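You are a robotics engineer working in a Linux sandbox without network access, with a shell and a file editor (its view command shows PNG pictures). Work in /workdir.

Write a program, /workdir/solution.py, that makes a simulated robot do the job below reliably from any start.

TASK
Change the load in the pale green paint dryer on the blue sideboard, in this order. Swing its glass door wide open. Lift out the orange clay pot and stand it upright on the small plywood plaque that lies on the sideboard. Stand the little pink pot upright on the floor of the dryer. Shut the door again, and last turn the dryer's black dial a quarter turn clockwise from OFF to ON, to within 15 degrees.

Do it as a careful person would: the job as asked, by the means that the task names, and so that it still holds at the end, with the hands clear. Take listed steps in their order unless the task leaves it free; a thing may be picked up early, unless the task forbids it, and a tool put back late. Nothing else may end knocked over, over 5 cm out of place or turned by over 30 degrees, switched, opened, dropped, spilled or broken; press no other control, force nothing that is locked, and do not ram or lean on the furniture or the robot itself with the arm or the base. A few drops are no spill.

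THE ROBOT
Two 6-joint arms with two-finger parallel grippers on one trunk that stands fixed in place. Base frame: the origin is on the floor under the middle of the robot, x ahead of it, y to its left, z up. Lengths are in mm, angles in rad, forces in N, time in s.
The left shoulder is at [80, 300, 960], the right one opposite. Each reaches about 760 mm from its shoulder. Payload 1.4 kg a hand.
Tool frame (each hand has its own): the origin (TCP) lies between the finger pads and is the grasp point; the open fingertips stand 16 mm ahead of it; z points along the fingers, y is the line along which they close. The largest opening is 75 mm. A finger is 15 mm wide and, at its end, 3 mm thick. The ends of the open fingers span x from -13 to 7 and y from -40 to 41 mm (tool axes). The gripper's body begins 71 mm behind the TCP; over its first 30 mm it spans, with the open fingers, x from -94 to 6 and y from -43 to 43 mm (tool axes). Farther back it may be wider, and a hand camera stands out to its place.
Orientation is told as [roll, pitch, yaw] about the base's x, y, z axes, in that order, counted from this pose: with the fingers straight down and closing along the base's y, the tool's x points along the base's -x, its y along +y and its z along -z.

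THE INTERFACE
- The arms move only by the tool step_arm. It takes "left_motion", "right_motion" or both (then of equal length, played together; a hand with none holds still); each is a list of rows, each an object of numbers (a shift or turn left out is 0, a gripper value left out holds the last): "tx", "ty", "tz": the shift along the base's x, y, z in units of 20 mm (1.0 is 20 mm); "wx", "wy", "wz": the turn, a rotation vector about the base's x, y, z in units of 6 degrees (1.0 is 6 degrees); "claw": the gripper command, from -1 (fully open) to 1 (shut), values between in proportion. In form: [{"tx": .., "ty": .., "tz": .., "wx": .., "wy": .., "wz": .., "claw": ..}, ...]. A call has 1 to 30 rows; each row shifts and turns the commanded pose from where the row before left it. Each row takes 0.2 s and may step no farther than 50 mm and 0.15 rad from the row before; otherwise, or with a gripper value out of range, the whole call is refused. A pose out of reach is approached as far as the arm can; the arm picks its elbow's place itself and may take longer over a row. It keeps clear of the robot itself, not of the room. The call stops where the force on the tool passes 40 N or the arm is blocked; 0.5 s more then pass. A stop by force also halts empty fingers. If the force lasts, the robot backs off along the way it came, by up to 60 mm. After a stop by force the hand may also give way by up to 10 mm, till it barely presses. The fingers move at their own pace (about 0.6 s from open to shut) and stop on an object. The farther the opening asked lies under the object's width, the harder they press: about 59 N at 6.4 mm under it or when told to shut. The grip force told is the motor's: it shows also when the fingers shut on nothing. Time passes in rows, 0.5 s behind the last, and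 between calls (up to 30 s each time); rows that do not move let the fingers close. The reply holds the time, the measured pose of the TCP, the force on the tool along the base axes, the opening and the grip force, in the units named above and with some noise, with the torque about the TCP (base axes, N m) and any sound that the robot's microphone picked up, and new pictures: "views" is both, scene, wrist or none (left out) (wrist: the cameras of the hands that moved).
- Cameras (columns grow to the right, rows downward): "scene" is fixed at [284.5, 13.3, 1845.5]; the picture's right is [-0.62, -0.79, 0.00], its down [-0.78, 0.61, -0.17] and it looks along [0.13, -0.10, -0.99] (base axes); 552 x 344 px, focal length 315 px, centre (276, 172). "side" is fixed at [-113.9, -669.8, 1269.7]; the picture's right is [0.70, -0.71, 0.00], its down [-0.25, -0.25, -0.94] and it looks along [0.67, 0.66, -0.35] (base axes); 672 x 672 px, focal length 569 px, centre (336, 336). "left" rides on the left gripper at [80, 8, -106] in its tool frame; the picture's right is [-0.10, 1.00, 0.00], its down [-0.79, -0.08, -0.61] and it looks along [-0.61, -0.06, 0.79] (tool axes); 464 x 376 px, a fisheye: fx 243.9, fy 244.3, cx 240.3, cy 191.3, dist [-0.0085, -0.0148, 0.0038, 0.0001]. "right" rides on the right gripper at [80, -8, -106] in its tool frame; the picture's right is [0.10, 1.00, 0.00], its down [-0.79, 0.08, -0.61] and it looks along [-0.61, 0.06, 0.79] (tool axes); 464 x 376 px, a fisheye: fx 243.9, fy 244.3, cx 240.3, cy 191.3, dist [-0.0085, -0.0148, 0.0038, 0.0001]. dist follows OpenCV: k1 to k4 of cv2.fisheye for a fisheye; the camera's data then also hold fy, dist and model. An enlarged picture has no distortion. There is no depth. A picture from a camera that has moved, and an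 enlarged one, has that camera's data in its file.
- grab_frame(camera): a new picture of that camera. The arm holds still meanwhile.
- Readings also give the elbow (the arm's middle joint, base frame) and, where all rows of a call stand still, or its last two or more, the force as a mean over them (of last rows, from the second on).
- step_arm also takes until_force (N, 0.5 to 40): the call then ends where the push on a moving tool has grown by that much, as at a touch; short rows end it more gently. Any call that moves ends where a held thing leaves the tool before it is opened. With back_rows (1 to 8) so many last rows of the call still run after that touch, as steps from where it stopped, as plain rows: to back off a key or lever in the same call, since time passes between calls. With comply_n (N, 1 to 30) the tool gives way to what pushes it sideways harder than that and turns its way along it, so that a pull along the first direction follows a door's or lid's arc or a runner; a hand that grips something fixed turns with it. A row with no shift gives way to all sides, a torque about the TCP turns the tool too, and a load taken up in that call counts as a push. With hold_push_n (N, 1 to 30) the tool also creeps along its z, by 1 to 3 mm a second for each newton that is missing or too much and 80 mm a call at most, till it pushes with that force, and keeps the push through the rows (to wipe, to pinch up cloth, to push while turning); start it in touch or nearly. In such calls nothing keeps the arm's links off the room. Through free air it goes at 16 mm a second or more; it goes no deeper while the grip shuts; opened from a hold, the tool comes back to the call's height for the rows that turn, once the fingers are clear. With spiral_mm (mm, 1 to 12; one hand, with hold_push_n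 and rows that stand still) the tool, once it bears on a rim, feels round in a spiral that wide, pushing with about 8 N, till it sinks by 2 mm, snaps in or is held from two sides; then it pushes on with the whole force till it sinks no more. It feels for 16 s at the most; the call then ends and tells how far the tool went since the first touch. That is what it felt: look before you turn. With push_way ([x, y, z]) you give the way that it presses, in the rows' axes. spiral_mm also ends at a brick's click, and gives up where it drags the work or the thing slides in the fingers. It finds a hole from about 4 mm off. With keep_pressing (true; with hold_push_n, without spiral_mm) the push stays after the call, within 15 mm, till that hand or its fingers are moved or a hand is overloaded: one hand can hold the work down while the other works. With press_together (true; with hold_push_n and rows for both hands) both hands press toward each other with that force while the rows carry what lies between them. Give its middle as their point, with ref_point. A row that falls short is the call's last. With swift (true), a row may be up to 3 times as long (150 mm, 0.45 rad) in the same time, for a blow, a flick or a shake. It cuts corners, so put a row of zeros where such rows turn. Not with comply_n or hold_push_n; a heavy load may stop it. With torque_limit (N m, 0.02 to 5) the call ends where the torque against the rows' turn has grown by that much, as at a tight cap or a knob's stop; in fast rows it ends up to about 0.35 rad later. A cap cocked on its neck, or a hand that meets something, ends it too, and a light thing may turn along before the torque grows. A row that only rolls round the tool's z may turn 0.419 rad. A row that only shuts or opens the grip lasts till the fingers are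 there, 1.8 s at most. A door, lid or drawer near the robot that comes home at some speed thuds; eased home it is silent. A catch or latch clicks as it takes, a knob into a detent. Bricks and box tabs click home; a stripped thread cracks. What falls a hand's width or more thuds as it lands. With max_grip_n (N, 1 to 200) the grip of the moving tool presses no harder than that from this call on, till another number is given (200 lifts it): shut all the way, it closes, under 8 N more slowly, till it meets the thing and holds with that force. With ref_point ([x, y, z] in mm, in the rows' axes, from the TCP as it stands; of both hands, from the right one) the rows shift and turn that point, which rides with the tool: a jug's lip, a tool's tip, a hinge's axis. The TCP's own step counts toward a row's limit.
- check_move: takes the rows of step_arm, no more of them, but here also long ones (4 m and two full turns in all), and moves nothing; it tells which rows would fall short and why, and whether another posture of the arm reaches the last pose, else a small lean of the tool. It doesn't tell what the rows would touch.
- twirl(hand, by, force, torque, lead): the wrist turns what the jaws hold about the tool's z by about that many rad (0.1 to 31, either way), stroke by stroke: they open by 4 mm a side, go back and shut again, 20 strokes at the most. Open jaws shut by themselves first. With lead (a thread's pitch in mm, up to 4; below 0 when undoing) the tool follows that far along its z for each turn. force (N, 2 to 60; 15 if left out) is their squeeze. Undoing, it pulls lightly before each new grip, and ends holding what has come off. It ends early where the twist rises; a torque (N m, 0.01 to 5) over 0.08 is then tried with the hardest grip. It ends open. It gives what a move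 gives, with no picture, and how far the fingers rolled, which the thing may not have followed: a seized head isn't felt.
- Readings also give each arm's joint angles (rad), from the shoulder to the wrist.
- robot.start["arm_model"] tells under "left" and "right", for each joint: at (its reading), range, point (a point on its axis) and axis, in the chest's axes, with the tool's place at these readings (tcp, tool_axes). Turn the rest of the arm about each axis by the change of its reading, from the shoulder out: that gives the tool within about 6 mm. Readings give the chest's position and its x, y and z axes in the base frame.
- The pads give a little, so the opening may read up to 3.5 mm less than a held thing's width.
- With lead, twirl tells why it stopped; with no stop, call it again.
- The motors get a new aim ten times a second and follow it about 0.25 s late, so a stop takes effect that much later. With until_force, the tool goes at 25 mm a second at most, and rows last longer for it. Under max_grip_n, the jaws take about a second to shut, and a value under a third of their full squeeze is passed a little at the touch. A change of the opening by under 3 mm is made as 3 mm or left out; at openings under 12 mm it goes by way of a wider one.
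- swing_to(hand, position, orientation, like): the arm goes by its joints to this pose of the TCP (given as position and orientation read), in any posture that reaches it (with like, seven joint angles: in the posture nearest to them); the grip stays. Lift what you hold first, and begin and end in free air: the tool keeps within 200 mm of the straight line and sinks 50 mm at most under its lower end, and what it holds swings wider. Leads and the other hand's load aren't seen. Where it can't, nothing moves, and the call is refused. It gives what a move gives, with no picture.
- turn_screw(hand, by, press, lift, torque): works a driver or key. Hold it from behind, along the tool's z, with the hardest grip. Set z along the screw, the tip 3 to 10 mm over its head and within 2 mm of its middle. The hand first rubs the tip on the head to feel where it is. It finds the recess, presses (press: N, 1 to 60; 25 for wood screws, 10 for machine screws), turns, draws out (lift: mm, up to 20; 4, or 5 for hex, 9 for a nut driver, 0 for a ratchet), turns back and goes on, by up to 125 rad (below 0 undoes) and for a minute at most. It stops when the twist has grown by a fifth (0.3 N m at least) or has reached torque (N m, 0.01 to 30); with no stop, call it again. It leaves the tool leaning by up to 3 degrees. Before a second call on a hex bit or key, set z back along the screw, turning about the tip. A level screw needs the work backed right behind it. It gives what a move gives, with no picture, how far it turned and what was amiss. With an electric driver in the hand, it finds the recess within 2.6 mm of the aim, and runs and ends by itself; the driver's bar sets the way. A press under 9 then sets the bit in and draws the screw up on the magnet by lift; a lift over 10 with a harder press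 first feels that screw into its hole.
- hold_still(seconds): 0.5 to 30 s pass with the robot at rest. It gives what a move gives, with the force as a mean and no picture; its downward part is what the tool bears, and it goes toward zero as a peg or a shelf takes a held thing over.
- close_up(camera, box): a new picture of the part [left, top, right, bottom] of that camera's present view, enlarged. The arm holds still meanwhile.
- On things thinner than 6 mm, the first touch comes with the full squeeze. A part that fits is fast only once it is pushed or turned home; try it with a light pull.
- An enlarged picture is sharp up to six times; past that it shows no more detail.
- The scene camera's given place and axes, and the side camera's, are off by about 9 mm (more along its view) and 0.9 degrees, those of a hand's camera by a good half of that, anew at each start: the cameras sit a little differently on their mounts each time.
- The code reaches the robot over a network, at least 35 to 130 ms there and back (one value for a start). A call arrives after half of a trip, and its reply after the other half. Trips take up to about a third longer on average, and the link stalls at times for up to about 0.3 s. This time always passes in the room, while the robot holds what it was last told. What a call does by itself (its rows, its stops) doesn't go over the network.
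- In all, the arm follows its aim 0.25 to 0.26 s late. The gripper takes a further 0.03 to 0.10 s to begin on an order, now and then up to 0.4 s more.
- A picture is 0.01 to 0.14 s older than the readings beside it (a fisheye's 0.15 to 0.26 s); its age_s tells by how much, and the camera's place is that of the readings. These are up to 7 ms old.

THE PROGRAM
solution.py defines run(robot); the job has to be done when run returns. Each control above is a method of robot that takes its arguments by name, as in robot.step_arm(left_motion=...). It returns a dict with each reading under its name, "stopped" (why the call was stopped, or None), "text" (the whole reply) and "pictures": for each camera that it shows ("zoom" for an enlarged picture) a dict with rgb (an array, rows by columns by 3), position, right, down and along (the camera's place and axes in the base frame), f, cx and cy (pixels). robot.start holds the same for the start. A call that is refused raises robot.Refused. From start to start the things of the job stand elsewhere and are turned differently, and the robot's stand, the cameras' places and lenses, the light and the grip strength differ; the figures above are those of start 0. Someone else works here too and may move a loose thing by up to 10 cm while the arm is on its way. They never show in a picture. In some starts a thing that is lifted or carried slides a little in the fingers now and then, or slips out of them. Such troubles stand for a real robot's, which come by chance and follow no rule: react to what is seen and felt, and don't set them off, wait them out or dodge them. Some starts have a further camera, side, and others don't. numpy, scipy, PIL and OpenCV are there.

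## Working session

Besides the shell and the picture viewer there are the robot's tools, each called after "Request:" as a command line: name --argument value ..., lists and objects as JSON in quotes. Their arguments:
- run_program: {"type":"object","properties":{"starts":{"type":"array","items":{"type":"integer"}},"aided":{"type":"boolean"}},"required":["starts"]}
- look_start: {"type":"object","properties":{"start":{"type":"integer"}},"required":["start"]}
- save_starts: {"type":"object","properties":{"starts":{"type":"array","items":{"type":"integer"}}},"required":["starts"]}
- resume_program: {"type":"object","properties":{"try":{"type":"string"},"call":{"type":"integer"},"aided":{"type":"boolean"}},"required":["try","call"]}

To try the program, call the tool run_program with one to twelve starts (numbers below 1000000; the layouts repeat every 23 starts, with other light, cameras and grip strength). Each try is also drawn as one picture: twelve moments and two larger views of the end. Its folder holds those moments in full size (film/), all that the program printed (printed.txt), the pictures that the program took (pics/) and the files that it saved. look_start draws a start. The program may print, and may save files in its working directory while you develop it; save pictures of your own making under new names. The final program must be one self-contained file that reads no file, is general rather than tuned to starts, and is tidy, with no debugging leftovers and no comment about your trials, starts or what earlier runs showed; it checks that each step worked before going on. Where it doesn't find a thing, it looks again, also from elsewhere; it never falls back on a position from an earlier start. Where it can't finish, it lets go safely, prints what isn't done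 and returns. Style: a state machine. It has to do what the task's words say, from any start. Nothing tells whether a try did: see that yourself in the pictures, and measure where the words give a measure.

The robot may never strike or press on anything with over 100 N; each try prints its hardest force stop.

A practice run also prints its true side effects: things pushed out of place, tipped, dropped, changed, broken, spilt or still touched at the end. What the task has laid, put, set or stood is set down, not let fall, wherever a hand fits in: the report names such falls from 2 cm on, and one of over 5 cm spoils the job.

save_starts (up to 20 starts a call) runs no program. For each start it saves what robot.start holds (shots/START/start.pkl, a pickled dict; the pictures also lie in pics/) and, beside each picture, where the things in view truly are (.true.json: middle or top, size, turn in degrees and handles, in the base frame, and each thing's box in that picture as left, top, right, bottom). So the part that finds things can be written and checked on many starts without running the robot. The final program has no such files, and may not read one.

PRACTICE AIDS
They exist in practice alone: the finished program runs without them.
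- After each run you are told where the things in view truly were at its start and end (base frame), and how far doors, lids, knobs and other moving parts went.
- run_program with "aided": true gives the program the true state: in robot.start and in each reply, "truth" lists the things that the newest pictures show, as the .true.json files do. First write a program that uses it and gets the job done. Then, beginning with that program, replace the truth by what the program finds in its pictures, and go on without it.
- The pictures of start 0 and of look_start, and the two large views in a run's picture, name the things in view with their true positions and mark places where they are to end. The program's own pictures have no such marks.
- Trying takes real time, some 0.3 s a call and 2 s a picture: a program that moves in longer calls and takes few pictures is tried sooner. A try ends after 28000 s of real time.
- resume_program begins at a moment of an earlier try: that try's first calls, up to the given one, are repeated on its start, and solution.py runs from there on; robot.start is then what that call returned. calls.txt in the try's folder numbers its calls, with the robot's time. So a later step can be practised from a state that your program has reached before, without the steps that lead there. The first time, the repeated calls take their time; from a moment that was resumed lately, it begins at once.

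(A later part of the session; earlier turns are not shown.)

View /workdir/dev/m0.png

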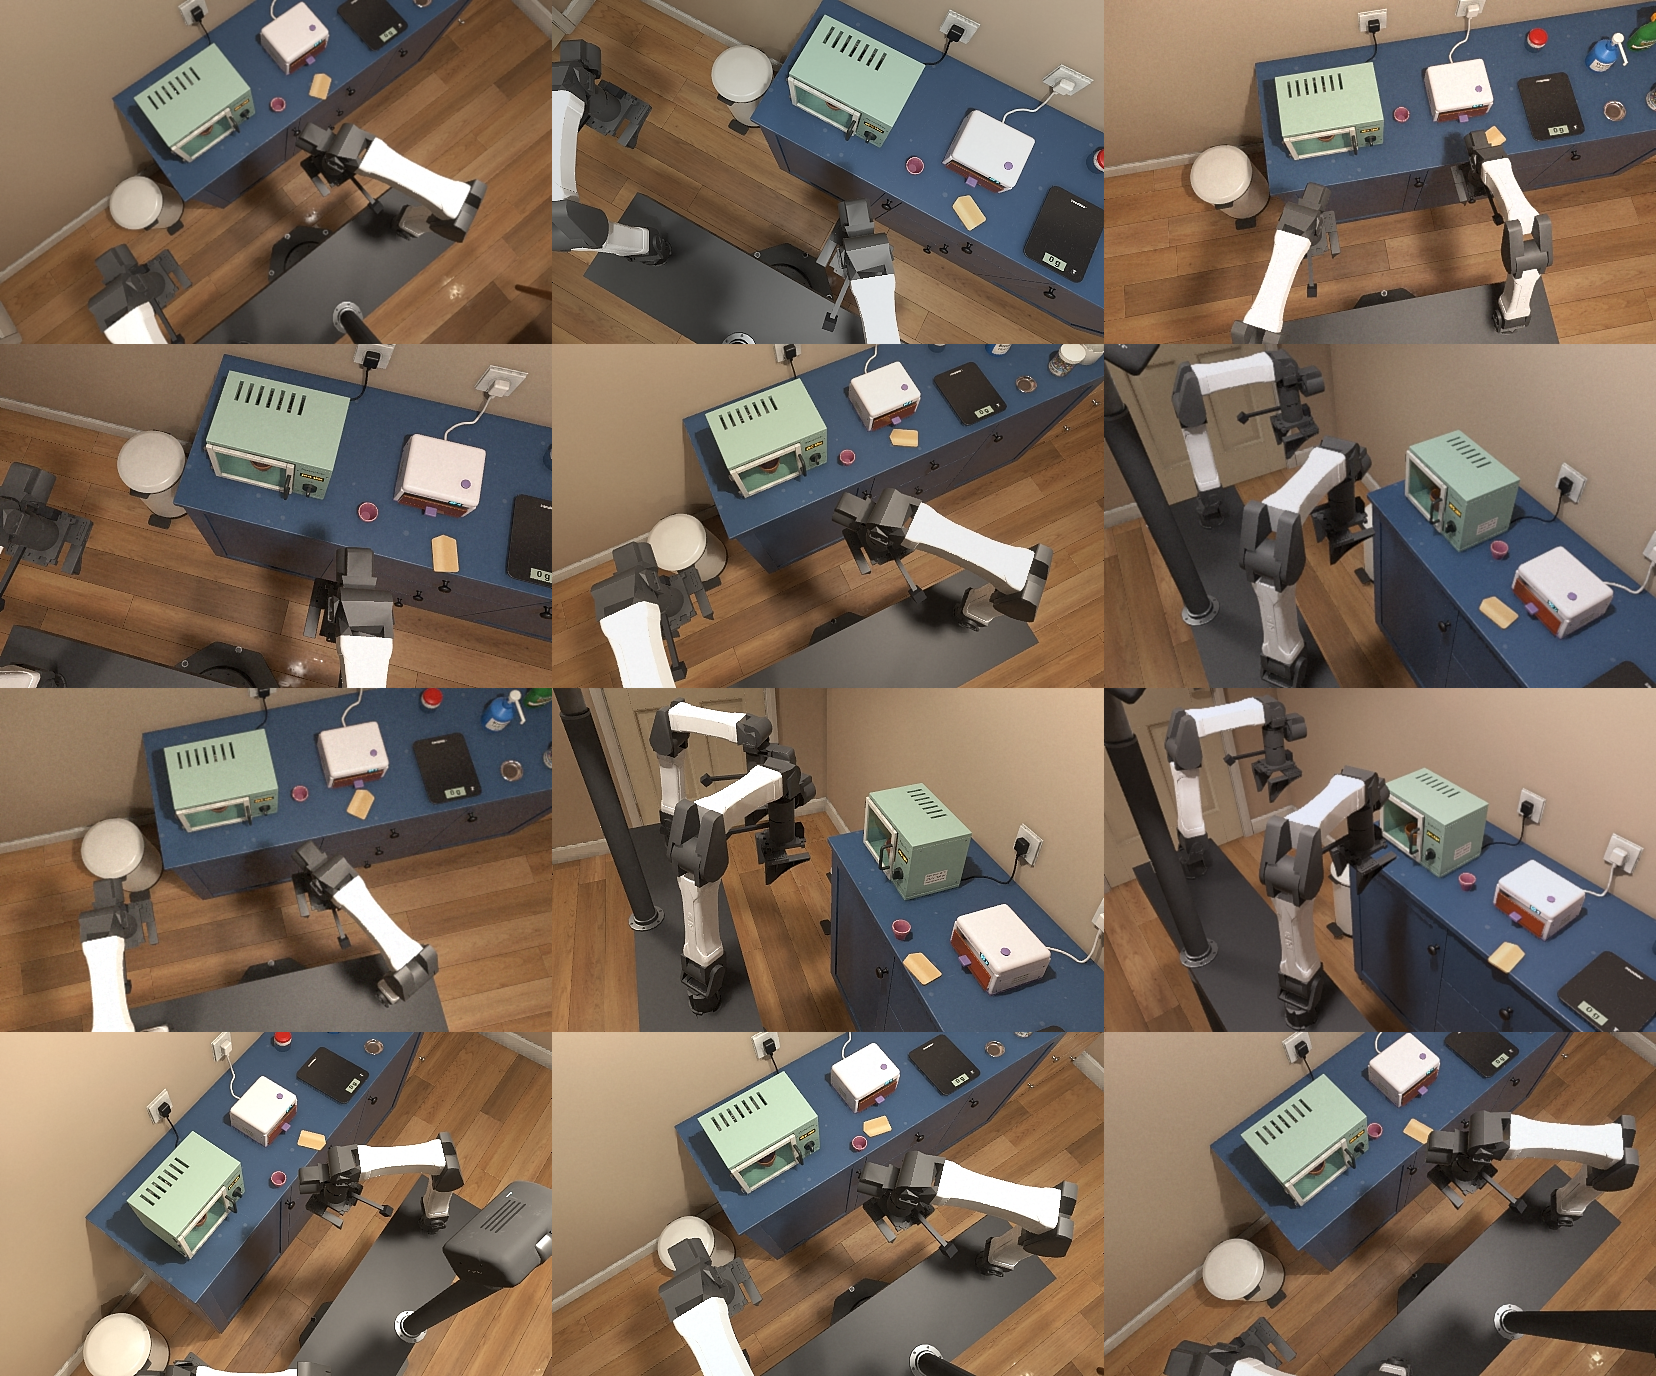

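View /workdir/dev/m1.png

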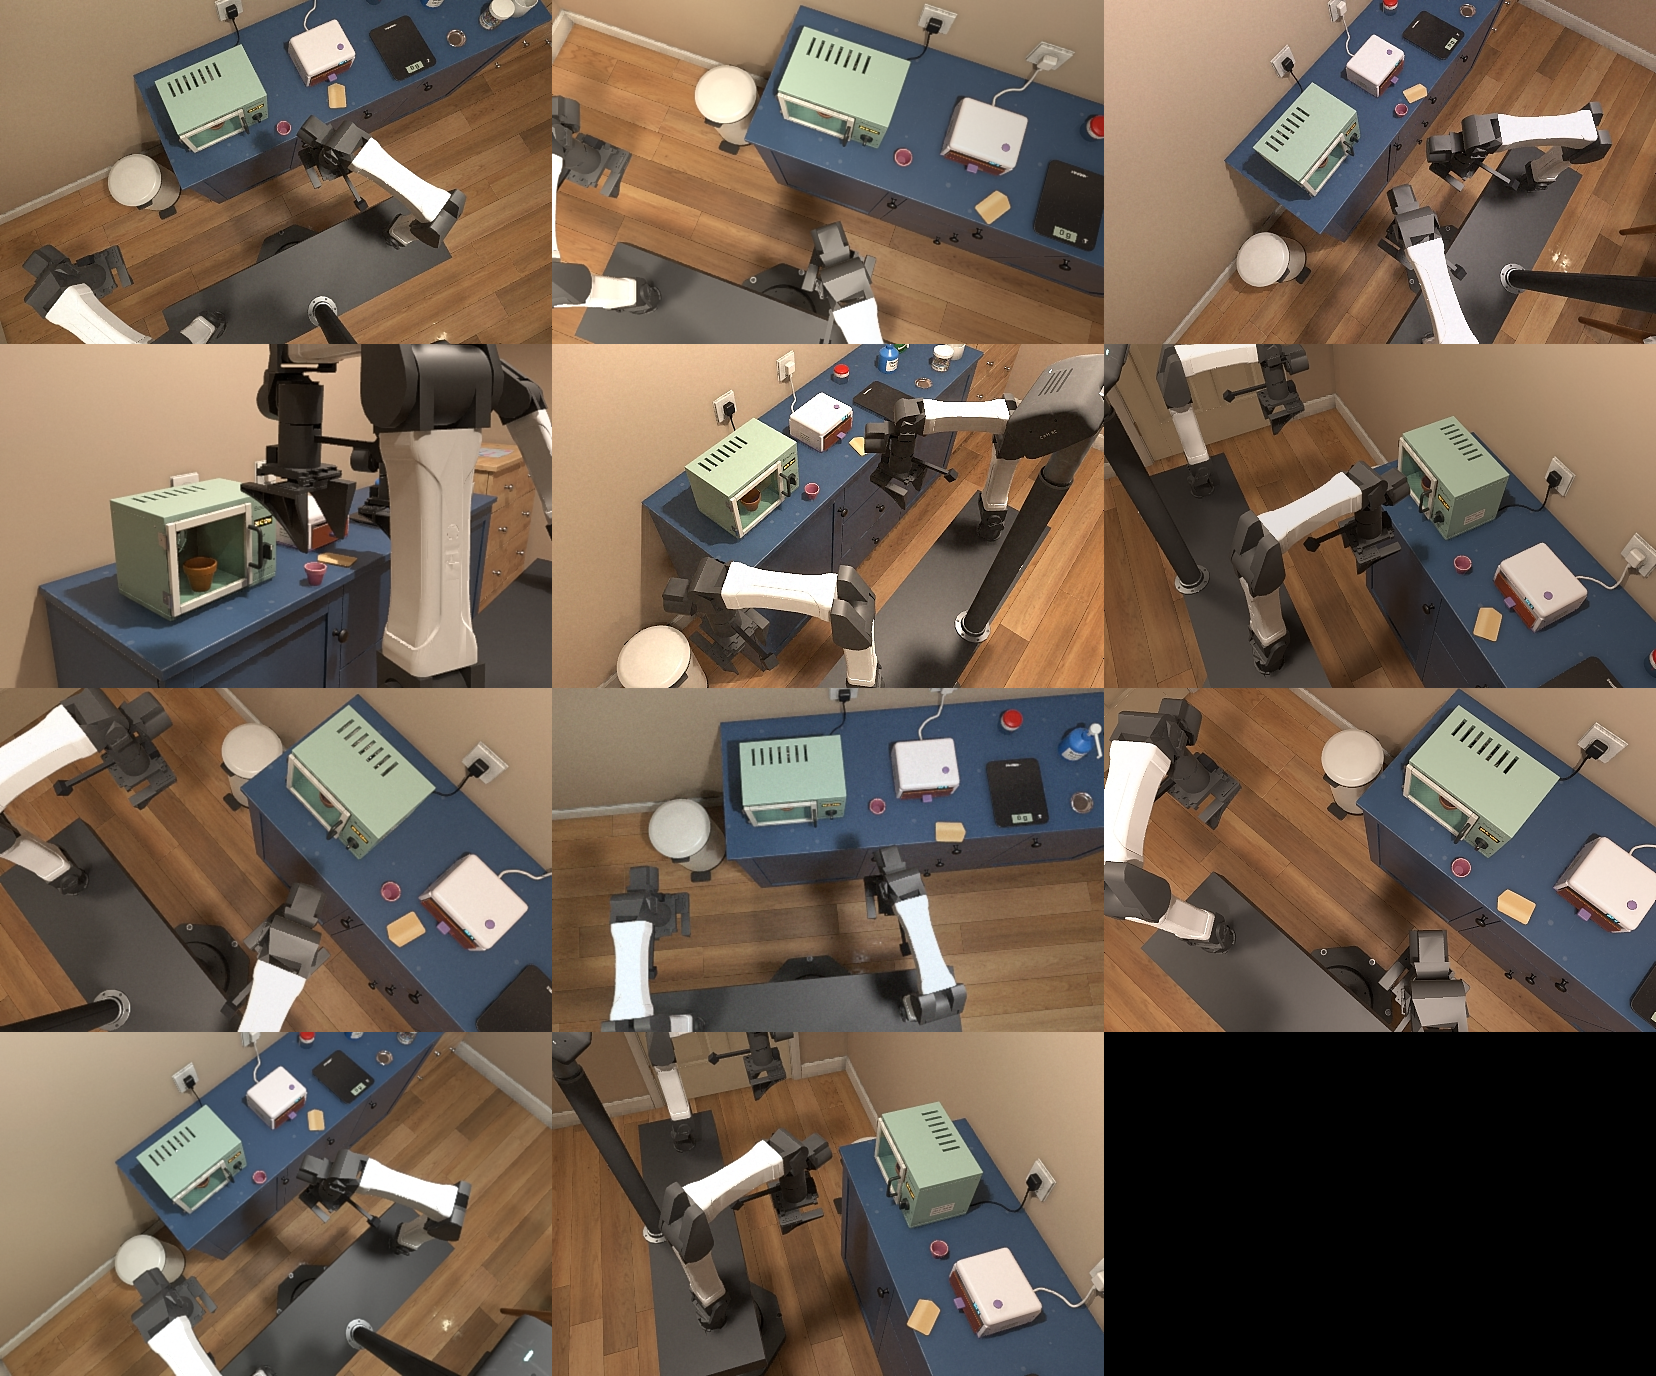

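```bash
cd /workdir; cat > solution.py <<'E'
import numpy as np, pickle
def run(robot):
    out=[]
    for cam,box in [('side',[300,230,530,440]),('side',[380,290,470,400]),('side',[200,80,420,380]),('scene',[125,35,285,170]),('right',[150,130,330,290])]:
        r=robot.close_up(camera=cam,box=box)
        print(r['text']); p=r['pictures']['zoom']; print({k:(v.shape if k=='rgb' else v) for k,v in p.items()})
    rows=[{'wy':-1.0,'tx':0.5,'ty':0.3,'tz':-0.5,'wz':0.0} for i in range(11)]
    print(robot.check_move(right_motion=rows))
    r=robot.step_arm(right_motion=rows,views='both')
    print(r['text']); print([k for k in r])
    r=robot.grab_frame(camera='side')
    print(r['text'])
    r=robot.close_up(camera='right',box=[0,0,464,376])
    p=r['pictures']['zoom']; print({k:(v.shape if k=='rgb' else v) for k,v in p.items()})
    r=robot.close_up(camera='right',box=[116,0,348,188])
    p=r['pictures']['zoom']; print({k:(v.shape if k=='rgb' else v) for k,v in p.items()})
E
```

```text
(no output)
```

Request:
run_program --starts '[0]' --aided true

```text
start 0: the program ran to its end; ended at 4 s after 10 calls; force stops 0; side effects: none; picture: runs/003_start0/film.png
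truly, at the start (base frame, mm): dryer door middle [632.0, 4.0, 906.0], turned to 0.0 degrees (shut 0.0, open 110.0); spare clay pot middle [690.0, 0.0, 848.0], turned 90.0 degrees; spare plaque middle [584.0, -412.0, 803.0], turned -54.0 degrees; painted mini pot middle [608.0, -244.0, 820.0], turned 17.0 degrees; dryer dial middle [631.0, -130.0, 880.0], turned to 0.0 degrees (shut 0.0, open 90.0)
truly, at the end (base frame, mm): dryer door middle [632.0, 4.0, 906.0], turned to 0.0 degrees (shut 0.0, open 110.0); spare clay pot middle [690.0, 0.0, 848.0], turned 90.0 degrees; spare plaque middle [584.0, -412.0, 803.0], turned -54.0 degrees; painted mini pot middle [608.0, -244.0, 820.0], turned 17.0 degrees; dryer dial middle [631.0, -130.0, 880.0], turned to 0.0 degrees (shut 0.0, open 90.0); paint dryer middle [726.0, -26.0, 902.0], turned -90.0 degrees; dryer fan middle [803.0, 5.0, 910.0], turned to 0.0 degrees (shut 0.0, open 360.0)
truly, parts that move: dryer door turns from 0 (shut) to 110 (open) degrees: 0 at the start, 0 to 0 on the way, 0 at the end; dryer dial turns from 0 (shut) to 90 (open) degrees: 0 at the start, 0 to 0 on the way, 0 at the end; dryer fan turns from 0 (shut) to 360 (open) degrees: 0 at the start, 0 to 0 on the way, 0 at the end
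axis': [0.0, 0.0, -1.0], 'pivot': [634.0, 111.0, 900.0], 'now': 0.0, 'shut_open': [0.0, 110.0]}, {'name': 'spare clay pot', 'centre': [690.0, 0.0, 848.0], 'size': [66.0, 66.0, 56.0], 'yaw': 90.0, 'tilt': 0, 'foot_top_z': [820.0, 876.0]}, {'name': 'spare plaque', 'centre': [584.0, -412.0, 803.0], 'size': [92.0, 60.0, 6.0], 'yaw': -54.0, 'tilt': 0, 'foot_top_z': [800.0, 806.0]}, {'name': 'painted mini pot', 'centre': [608.0, -244.0, 820.0], 'size': [47.0, 47.0, 40.0], 'yaw': 17.0, 'tilt': 0, 'foot_top_z': [800.0, 840.0]}, {'name': 'dryer dial', 'centre': [631.0, -130.0, 880.0], 'handles': [[624.0, -130.0, 880.0]], 'moves': 'turns', 'axis': [1.0, 0.0, 0.0], 'pivot': [640.0, -130.0, 880.0], 'now': 0.0, 'shut_open': [0.0, 90.0]}], 'pictures': {}}
time_s: 3.5
left_position: [306.3, 301.1, 1032.0]
left_orientation: [0.005, -0.002, -0.005]
left_contact_force: [0.6, 1.1, 1.1]
left_wrist_torque: [-0.01, -0.02, 0.01]
left_grip_width: 74.9
left_grasp_force: 0.0
left_joint angles: [0.0, 0.084, 0.0, 1.531, 1.525, 1.576, -0.005]
left_elbow: [102.1, 300.1, 1223.0]
right_position: [387.6, -120.9, 925.9]
right_orientation: [0.01, -1.159, -0.012]
right_contact_force: [-0.4, -0.1, 2.0]
right_wrist_torque: [0.0, 0.08, 0.06]
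right_grip_width: 74.9
right_grasp_force: 0.0
right_joint angles: [0.749, -0.08, 0.0, 2.541, -0.351, 2.246, 0.361]
right_elbow: [59.0, -301.1, 1223.0]
right joints allow a turn about the tool's z of: [1.745, -2.443]
chest position: [0.1, -0.0, 960.1]
chest axes: [[1.0, 0.0, 0.0], [0.0, 1.0, 0.0], [0.0, 0.0, 1.0]]
['stopped', 'text', 'time_s', 'left_position', 'left_orientation', 'left_contact_force', 'left_wrist_torque', 'left_grip_width', 'left_grasp_force', 'left_joint angles', 'left_elbow', 'right_position', 'right_orientation', 'right_contact_force', 'right_wrist_torque', 'right_grip_width', 'right_grasp_force', 'right_joint angles', 'right_elbow', "right joints allow a turn about the tool's z of", 'chest position', 'chest axes', 'truth', 'pictures']
taken
{'position': array([ 257. , -127.9,  896.5]), 'right': array([-0.0354,  0.9956, -0.0871]), 'down': array([-0.2451,  0.0758,  0.9665]), 'along': array([0.9688, 0.0556, 0.2414]), 'f': 108.2, 'cx': 231.8, 'cy': 231.8, 'age_s': 0.219, 'rgb': (464, 464, 3)}
{'position': array([ 257. , -127.9,  896.5]), 'right': array([-0.0354,  0.9956, -0.0871]), 'down': array([-0.2451,  0.0758,  0.9665]), 'along': array([0.9688, 0.0556, 0.2414]), 'f': 331.6, 'cx': 253.0, 'cy': 428.5, 'age_s': 0.229, 'rgb': (464, 464, 3)}
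```

```bash
cd /workdir; ls runs/003_start0 runs/003_start0/pics; cat runs/003_start0/calls.txt | cut -c1-300; head -c 3000 runs/003_start0/printed.txt
```

```text
runs/003_start0:
calls.txt
film
film.png
pics
printed.txt
solution.py

runs/003_start0/pics:
000_left.json
000_left.png
000_right.json
000_right.png
000_scene.json
000_scene.png
000_side.json
000_side.png
001_zoom.json
001_zoom.png
002_zoom.json
002_zoom.png
003_zoom.json
003_zoom.png
004_zoom.json
004_zoom.png
005_zoom.json
005_zoom.png
007_right.json
007_right.png
007_scene.json
007_scene.png
008_side.json
008_side.png
009_zoom.json
009_zoom.png
010_zoom.json
010_zoom.png
1 0.1 s close_up
2 0.2 s close_up
3 0.3 s close_up
4 0.5 s close_up
5 0.6 s close_up
6 0.7 s check_move
7 3.5 s step_arm
8 3.6 s grab_frame
9 3.7 s close_up
10 3.8 s close_up
2.92 times; it has an f, cx and cy of its own
{'position': array([-113.9, -669.8, 1269.7]), 'right': array([ 0.7019, -0.7123,  0.    ]), 'down': array([-0.2514, -0.2477, -0.9357]), 'along': array([ 0.6665,  0.6567, -0.3529]), 'f': 1663.6, 'cx': 105.2, 'cy': 338.9, 'age_s': 0.085, 'rgb': (672, 672, 3)}
6.11 times; it has an f, cx and cy of its own
{'position': array([-113.9, -669.8, 1269.7]), 'right': array([ 0.7019, -0.7123,  0.    ]), 'down': array([-0.2514, -0.2477, -0.9357]), 'along': array([ 0.6665,  0.6567, -0.3529]), 'f': 3478.3, 'cx': -207.7, 'cy': 281.0, 'age_s': 0.071, 'rgb': (672, 672, 3)}
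2.24 times; it has an f, cx and cy of its own
{'position': array([-113.9, -669.8, 1269.7]), 'right': array([ 0.7019, -0.7123,  0.    ]), 'down': array([-0.2514, -0.2477, -0.9357]), 'along': array([ 0.6665,  0.6567, -0.3529]), 'f': 1275.4, 'cx': 394.2, 'cy': 573.4, 'age_s': 0.124, 'rgb': (672, 672, 3)}
2.55 times; it has an f, cx and cy of its own
{'position': array([ 284.5,   13.3, 1845.5]), 'right': array([-0.6163, -0.7875,  0.    ]), 'down': array([-0.7765,  0.6077, -0.1667]), 'along': array([ 0.1312, -0.1027, -0.986 ]), 'f': 802.9, 'cx': 456.9, 'cy': 349.1, 'age_s': 0.062, 'rgb': (344, 552, 3)}
2.30 times; it has an f, cx and cy of its own
{'position': array([ 195.3, -195.6, 1139.1]), 'right': array([-0.1005,  0.9949, -0.0051]), 'down': array([0.7843, 0.0823, 0.6149]), 'along': array([ 0.6122,  0.0578, -0.7886]), 'f': 561.8, 'cx': 232.6, 'cy': 180.5, 'age_s': 0.205, 'rgb': (464, 464, 3)}
{'stopped': None, 'text': 'every row is in reach', 'every row is in reach': '', 'truth': [{'name': 'dryer door', 'centre': [632.0, 4.0, 906.0], 'handles': [[600.0, -80.0, 905.0]], 'moves': 'turns', 'axis': [0.0, 0.0, -1.0], 'pivot': [634.0, 111.0, 900.0], 'now': 0.0, 'shut_open': [0.0, 110.0]}, {'name': 'spare clay pot', 'centre': [690.0, 0.0, 848.0], 'size': [66.0, 66.0, 56.0], 'yaw': 90.0, 'tilt': 0, 'foot_top_z': [820.0, 876.0]}, {'name': 'spare plaque', 'centre': [584.0, -412.0, 803.0], 'size': [92.0, 60.0, 6.0], 'yaw': -54.0, 'tilt': 0, 'foot_top_z': [800.0, 806.0]}, {'name': 'painted mini pot', 'centre': [608.0, -244.0, 820.0], 'size': [47.0, 47.0, 40.0], 'yaw': 17.0, 'tilt': 0, 'foot_top_z': [800.0, 840.0]}, {'name': 'dryer dial', 'centre': [631.0, -130.0, 880.0], 'handles': [[624.0, -130.0, 880.0]], 'moves': 'turns', 'axis': [1.0, 0.0, 0.0], 'pivot': [640.0, -130.0, 880.0], 'now':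 0.0, 'shut_open': [0.0, 90.0]}], 'pictures': {}}
time_s: 3.5
left_position: [306.3, 301.1, 1032.0]
left_orientation: [0.005, -0.002, -0.005]
left_contact_force: [0.6, 1.1, 1.1]
left_wrist_torque: [-0.01, -0.02, 0.01]
left_grip_width: 74.9
left_grasp_force: 0.0
left_joint angles: [0.0, 0.084, 0.0, 1.531, 1.525, 1.576, -0.005]
left_elbow: [102.1, 300.1, 1223.0]
right_position: [387.6, -120.9, 925.9]
right_orientation: [0.01, -1.159, -0.012]
right_contact_force: [-0.4, -0.1, 2.0]
right_wrist_torque: [0.0, 0.08, 0.06]
right_grip_width: 74.9
right_grasp_force: 0.0
right_joint angles: [
```

View /workdir/runs/003_start0/pics/001_zoom.png

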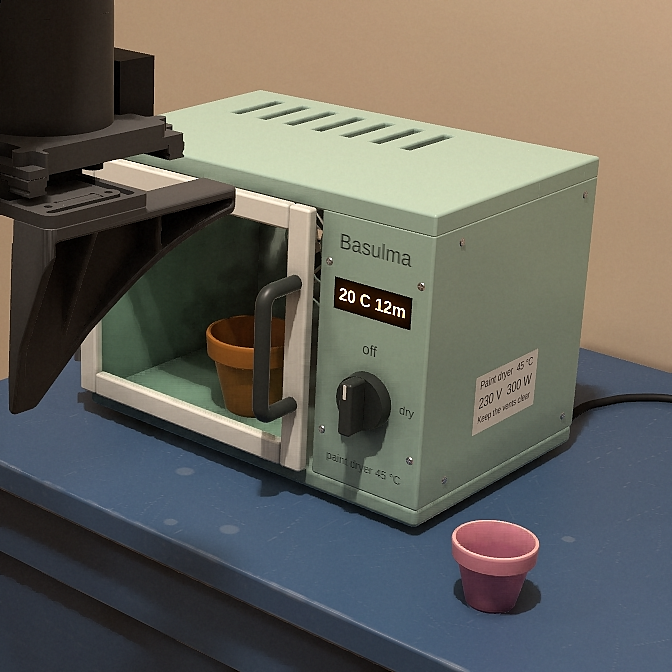

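View /workdir/runs/003_start0/pics/002_zoom.png

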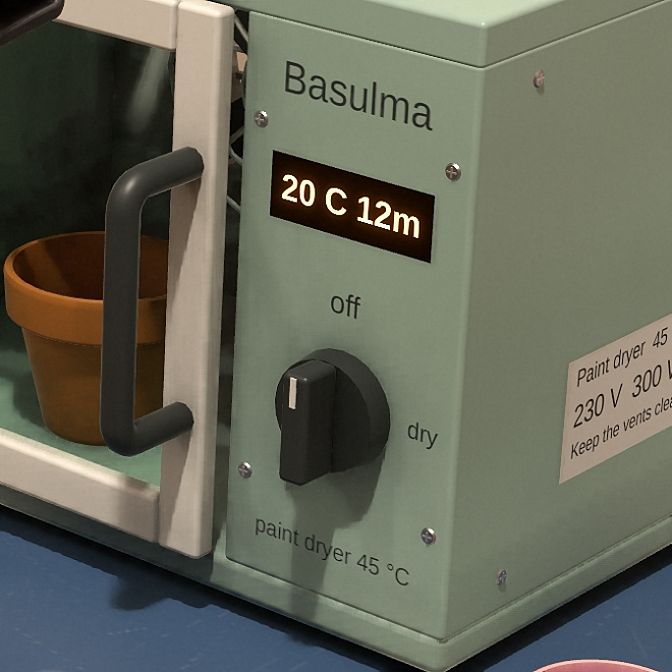

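View /workdir/runs/003_start0/pics/008_side.png

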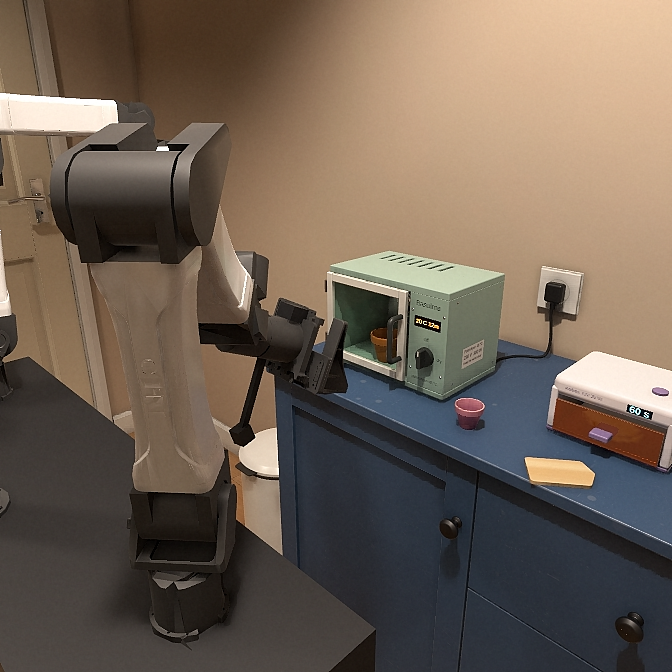

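View /workdir/runs/003_start0/pics/007_right.png

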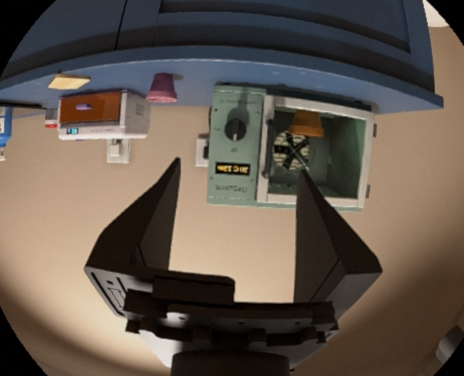

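View /workdir/runs/003_start0/pics/010_zoom.png

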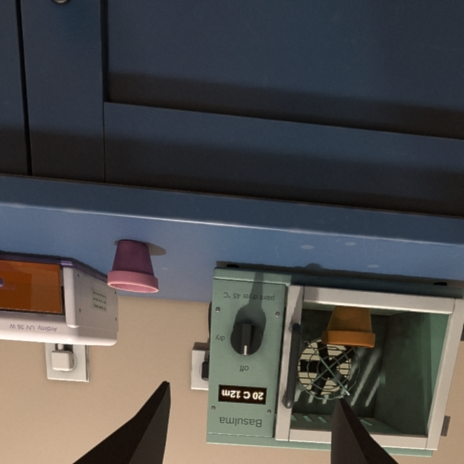

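```bash
cd /workdir; cat > solution.py <<'E'
import numpy as np, pickle
from scipy.spatial.transform import Rotation as Rot
R0=np.diag([-1.,1,-1])
def pose(r,h): return np.array(r[h+'_position']), Rot.from_euler('xyz',r[h+'_orientation']).as_matrix()@R0
def aim(yaw,pitch,roll=0): return Rot.from_euler('ZYZ',[yaw,pitch-90,0],degrees=True).as_matrix()@R0@Rot.from_euler('z',roll,degrees=True).as_matrix()
def run(robot):
    out=[]
    cmd={h:pose(robot.start,h) for h in('left','right')}
    def go(h,p,R,**kw):
        p0,Ra=cmd[h]; d=np.array(p)-p0; w=Rot.from_matrix(R@Ra.T).as_rotvec()
        n=int(max(np.linalg.norm(d)/30,np.linalg.norm(w)/0.12))+1
        rows=[dict(tx=d[0]/n/20,ty=d[1]/n/20,tz=d[2]/n/20,wx=np.degrees(w[0])/n/6,wy=np.degrees(w[1])/n/6,wz=np.degrees(w[2])/n/6)]*n+[{}]*2
        r=robot.step_arm(**{h+'_motion':rows},**kw); cmd[h]=(np.array(p,float),R)
        pp,RR=pose(r,h); print(h,np.round(p),'err',np.round(pp-p,1),np.round(np.degrees(Rot.from_matrix(RR@R.T).as_rotvec()),1),r[h+'_joint angles'],r[h+'_contact_force'],r['stopped'])
        return r
    def zoom(cam,box):
        r=robot.close_up(camera=cam,box=box); out.append((cam,r))
    go('right',[330,-300,930],aim(0,38))
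    for box in [[315,240,427,352],[410,245,522,357],[315,310,427,422],[400,320,512,432],[315,235,515,435]]: zoom('side',box)
    for box in [[130,40,270,170]]: zoom('scene',box)
    for h,p,R in [('right',[480,-30,900],aim(0,38)),('right',[520,-130,900],aim(0,38)),('right',[520,-230,1000],aim(40,60)),('right',[330,-300,930],aim(0,38)),('left',[480,0,900],aim(0,38)),('left',[520,180,1000],aim(-40,60))]:
        r=go(h,p,R,views='wrist'); out.append((h,r))
        zoom(h,[110,60,370,320])
        zoom('side',[215,235,515,535])
    pickle.dump(out,open('out.pkl','wb'))
E
```

```text
(no output)
```

Request:
run_program --starts '[0]' --aided true

```text
start 0: the program ran to its end; ended at 21 s after 25 calls; force stops 0; side effects: none; picture: runs/004_start0/film.png
truly, at the start (base frame, mm): dryer door middle [632.0, 4.0, 906.0], turned to 0.0 degrees (shut 0.0, open 110.0); spare clay pot middle [690.0, 0.0, 848.0], turned 90.0 degrees; spare plaque middle [584.0, -412.0, 803.0], turned -54.0 degrees; painted mini pot middle [608.0, -244.0, 820.0], turned 17.0 degrees; dryer dial middle [631.0, -130.0, 880.0], turned to 0.0 degrees (shut 0.0, open 90.0)
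truly, at the end (base frame, mm): dryer door middle [632.0, 4.0, 906.0], turned to 0.0 degrees (shut 0.0, open 110.0); spare clay pot middle [690.0, 0.0, 848.0], turned 90.0 degrees; spare plaque middle [584.0, -412.0, 803.0], turned -54.0 degrees; painted mini pot middle [608.0, -244.0, 820.0], turned 17.0 degrees; paint dryer top [710.0, 5.0, 820.0], turned 90.0 degrees; dryer dial middle [631.0, -130.0, 880.0], turned to 0.0 degrees (shut 0.0, open 90.0); dryer fan middle [803.0, 5.0, 910.0], turned to 0.0 degrees (shut 0.0, open 360.0); paint dryer middle [726.0, -26.0, 902.0], turned -90.0 degrees; lamp tray middle [727.0, -430.0, 821.0], slid to 0.0 (shut 0.0, open 115.0); lamp start key middle [730.0, -480.0, 902.0], slid to -0.0 (shut 0.0, open 3.0)
truly, parts that move: dryer door turns from 0 (shut) to 110 (open) degrees: 0 at the start, 0 to 0 on the way, 0 at the end; dryer dial turns from 0 (shut) to 90 (open) degrees: 0 at the start, 0 to 0 on the way, 0 at the end; lamp tray slides from 0 (shut) to 115 (open) mm: 0 at the start, 0 to 0 on the way, 0 at the end; lamp start key slides from 0 (shut) to 3 (open) mm: -0 at the start, -0 to -0 on the way, -0 at the end; dryer fan turns from 0 (shut) to 360 (open) degrees: 0 at the start, 0 to 0 on the way, 0 at the end
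right [ 330 -300  930] err [-0.5  0.8  0. ] [ 0.   0.2 -0.1] [0.007, -0.639, 0.0, 2.684, 0.192, 1.578, 0.005] [1.6, 0.8, 1.8] None
right [480 -30 900] err [-0.1 -1.4  3.2] [ 0.5 -0.3  0.5] [0.702, 0.438, 0.0, 1.81, 0.108, 2.096, 0.476] [-2.5, -3.5, 0.1] None
right [ 520 -130  900] err [-1.7  0.  -4.9] [-0.2  0.6 -0.2] [0.449, 0.384, 0.0, 1.934, -0.021, 1.922, 0.291] [3.8, 2.8, -0.2] None
right [ 520 -230 1000] err [-0.3 -1.7  2.5] [ 0.1 -0.3 -0.3] [0.093, 0.494, 0.0, 1.148, 1.049, 1.285, -0.536] [-4.0, 0.5, -2.7] None
right [ 330 -300  930] err [-1.1 -0.9 -0.7] [-0.   0.3  0.5] [-0.01, -0.641, 0.0, 2.688, 0.19, 1.555, -0.012] [3.2, 0.1, 1.3] None
left [480   0 900] err [-3.   0.5  2.6] [-0.4  0.3 -0.2] [0.759, 0.511, 0.0, 1.689, 0.192, 2.136, 0.532] [-1.8, 2.0, 0.6] None
left [ 520  180 1000] err [-0.9 -0.2  1. ] [-0.  -0.4  0.4] [0.213, 0.515, 0.0, 1.124, 1.021, 1.342, -0.422] [-5.2, 0.2, -4.5] None
```

```bash
cd /workdir; ls runs/004_start0 runs/004_start0/pics | tr '\n' ' '; cat > dev/mont.py <<'E'
import sys,cv2,numpy as np
def mont(files,out,cols=3,size=None,rot=False,label=True):
    ims=[cv2.imread(f) if isinstance(f,str) else f for f in files]
    if size: ims=[cv2.resize(i,None,fx=size/max(i.shape[:2]),fy=size/max(i.shape[:2]),interpolation=cv2.INTER_CUBIC if size>max(i.shape[:2]) else cv2.INTER_AREA) for i in ims]
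    H=max(i.shape[0] for i in ims);W=max(i.shape[1] for i in ims)
    rows=(len(ims)+cols-1)//cols
    M=np.zeros((rows*H,cols*W,3),np.uint8)
    for k,i in enumerate(ims):
        i=i.copy()
        if rot: i=i[::-1,::-1].copy()
        if label and isinstance(files[k],str): cv2.putText(i,files[k].split('/')[-1][:-4],(3,12),0,0.4,(0,255,255),1)
        M[k//cols*H:k//cols*H+i.shape[0],k%cols*W:k%cols*W+i.shape[1]]=i
    cv2.imwrite(out,M)
if __name__=='__main__':
    mont(sys.argv[4:],sys.argv[1],int(sys.argv[2]),int(sys.argv[3]) or None)
E
P=runs/004_start0/pics; python3 dev/mont.py dev/a.png 2 0 $P/002_zoom.png $P/003_zoom.png $P/004_zoom.png $P/005_zoom.png;  python3 dev/mont.py dev/b.png 3 0 $P/008_right.png $P/009_zoom.png $P/010_zoom.png $P/011_right.png $P/012_zoom.png $P/013_zoom.png
```

```text
runs/004_start0: calls.txt film film.png out.pkl pics printed.txt solution.py  runs/004_start0/pics: 000_left.json 000_left.png 000_right.json 000_right.png 000_scene.json 000_scene.png 000_side.json 000_side.png 002_zoom.json 002_zoom.png 003_zoom.json 003_zoom.png 004_zoom.json 004_zoom.png 005_zoom.json 005_zoom.png 006_zoom.json 006_zoom.png 007_zoom.json 007_zoom.png 008_right.json 008_right.png 010_zoom.json 010_zoom.png 011_zoom.json 011_zoom.png 012_right.json 012_right.png 013_zoom.json 013_zoom.png 014_zoom.json 014_zoom.png 015_right.json 015_right.png 016_zoom.json 016_zoom.png 017_zoom.json 017_zoom.png 018_right.json 018_right.png 020_zoom.json 020_zoom.png 021_zoom.json 021_zoom.png 022_left.json 022_left.png 023_zoom.json 023_zoom.png 024_zoom.json 024_zoom.png 025_left.json 025_left.png 027_zoom.json 027_zoom.png 028_zoom.json 028_zoom.png [ WARN:0@0.017] global loadsave.cpp:275 findDecoder imread_('runs/004_start0/pics/009_zoom.png'): can't open/read file: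 check file path/integrity
[ WARN:0@0.024] global loadsave.cpp:275 findDecoder imread_('runs/004_start0/pics/011_right.png'): can't open/read file: check file path/integrity
[ WARN:0@0.024] global loadsave.cpp:275 findDecoder imread_('runs/004_start0/pics/012_zoom.png'): can't open/read file: check file path/integrity
Traceback (most recent call last):
  File "/workdir/dev/mont.py", line 15, in <module>
    mont(sys.argv[4:],sys.argv[1],int(sys.argv[2]),int(sys.argv[3]) or None)
    ~~~~^^^^^^^^^^^^^^^^^^^^^^^^^^^^^^^^^^^^^^^^^^^^^^^^^^^^^^^^^^^^^^^^^^^^
  File "/workdir/dev/mont.py", line 5, in mont
    H=max(i.shape[0] for i in ims);W=max(i.shape[1] for i in ims)
  File "/workdir/dev/mont.py", line 5, in <genexpr>
    H=max(i.shape[0] for i in ims);W=max(i.shape[1] for i in ims)
          ^^^^^^^
AttributeError: 'NoneType' object has no attribute 'shape'
```

View /workdir/dev/a.png

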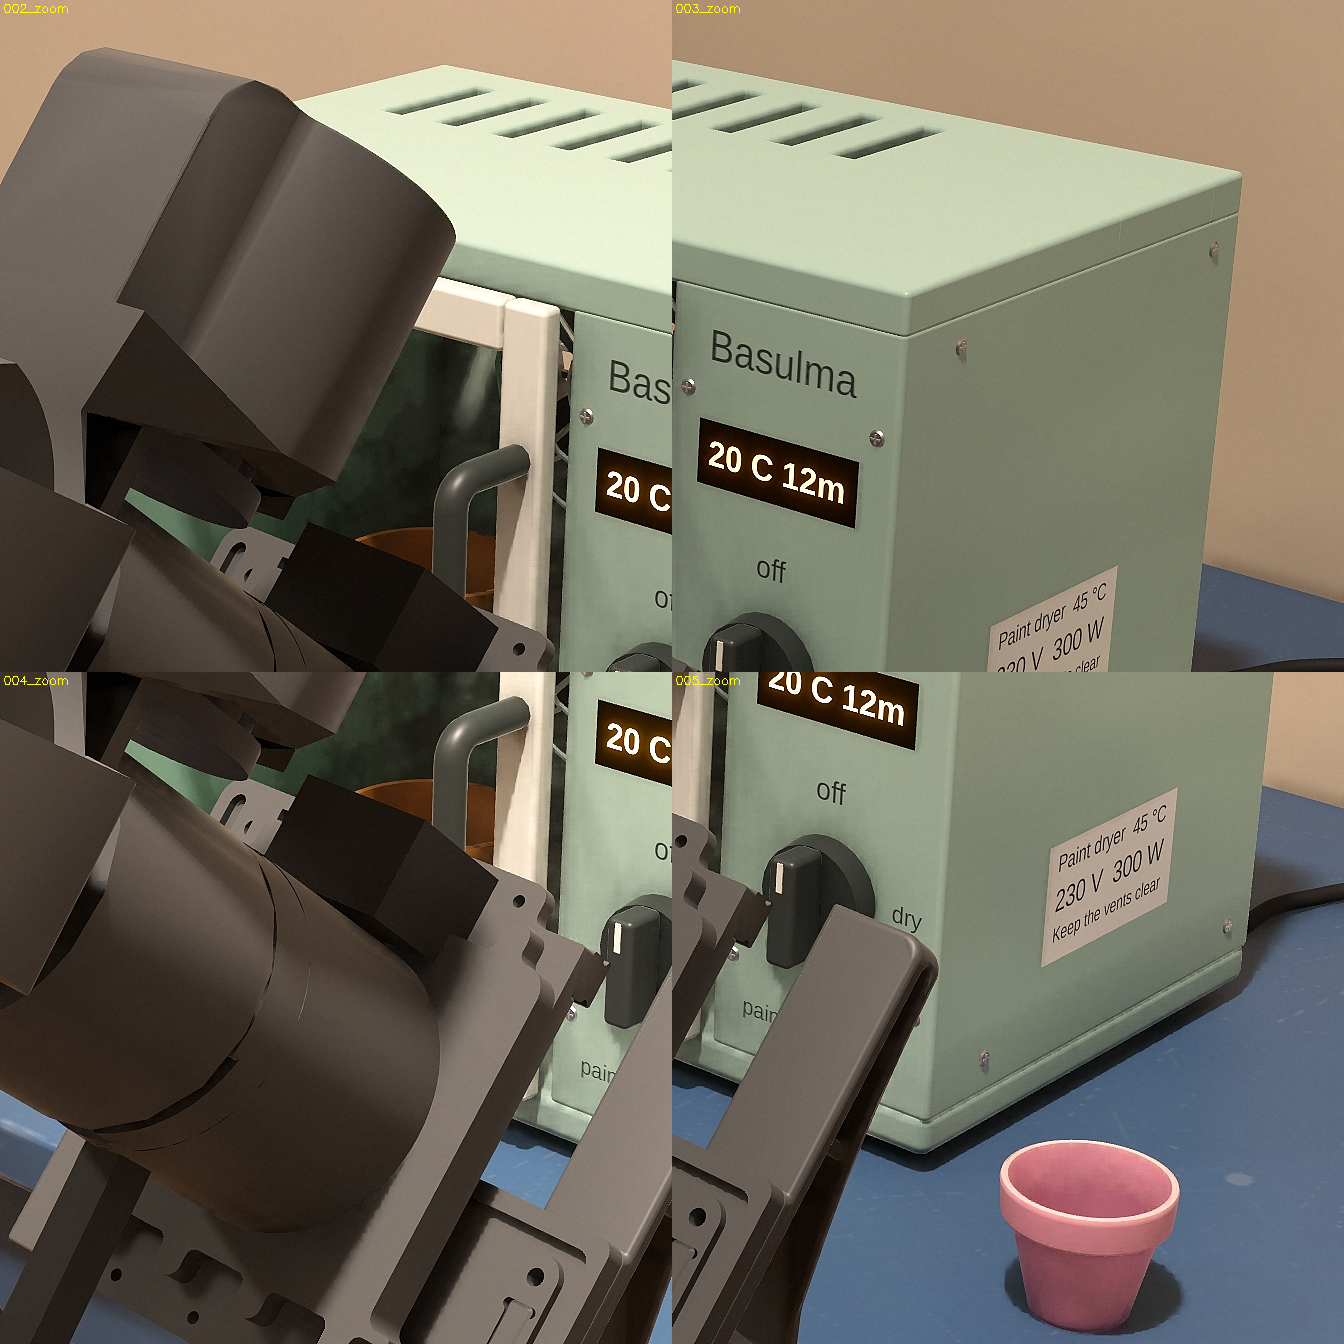

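View /workdir/dev/b.png

```text
The path /workdir/dev/b.png does not exist. Please provide a valid path.
```

```bash
cd /workdir; P=runs/004_start0/pics; python3 dev/mont.py dev/b.png 3 600 $P/008_right.png $P/010_zoom.png $P/011_zoom.png $P/012_right.png $P/013_zoom.png $P/014_zoom.png $P/022_left.png $P/023_zoom.png $P/024_zoom.png; cat $P/010_zoom.json $P/008_right.json; cat runs/004_start0/calls.txt | tr '\n' ';'
```

```text
{"position": [345.9, -40.0, 906.4], "right": [-0.0676, 0.9952, -0.0703], "down": [-0.0027, 0.0702, 0.9976], "along": [0.9977, 0.0677, -0.0021], "f": 343.8, "cx": 232.6, "cy": 234.8, "age_s": 0.227}{"position": [345.9, -40.0, 906.4], "right": [-0.0676, 0.9952, -0.0703], "down": [-0.0027, 0.0702, 0.9976], "along": [0.9977, 0.0677, -0.0021], "f": 243.9, "cx": 240.3, "cy": 191.3, "fy": 244.3, "dist": [-0.0085, -0.0148, 0.0038, 0.0001], "model": "fisheye", "age_s": 0.227}1 2.6 s step_arm;2 2.7 s close_up;3 2.8 s close_up;4 2.9 s close_up;5 3.0 s close_up;6 3.2 s close_up;7 3.3 s close_up;8 6.5 s step_arm;9 6.6 s close_up;10 6.7 s close_up;11 8.6 s step_arm;12 8.7 s close_up;13 8.8 s close_up;14 11.2 s step_arm;15 11.3 s close_up;16 11.4 s close_up;17 14.1 s step_arm;18 14.2 s close_up;19 14.3 s close_up;20 18.0 s step_arm;21 18.1 s close_up;22 18.2 s close_up;23 20.6 s step_arm;24 20.8 s close_up;25 20.9 s close_up;
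```

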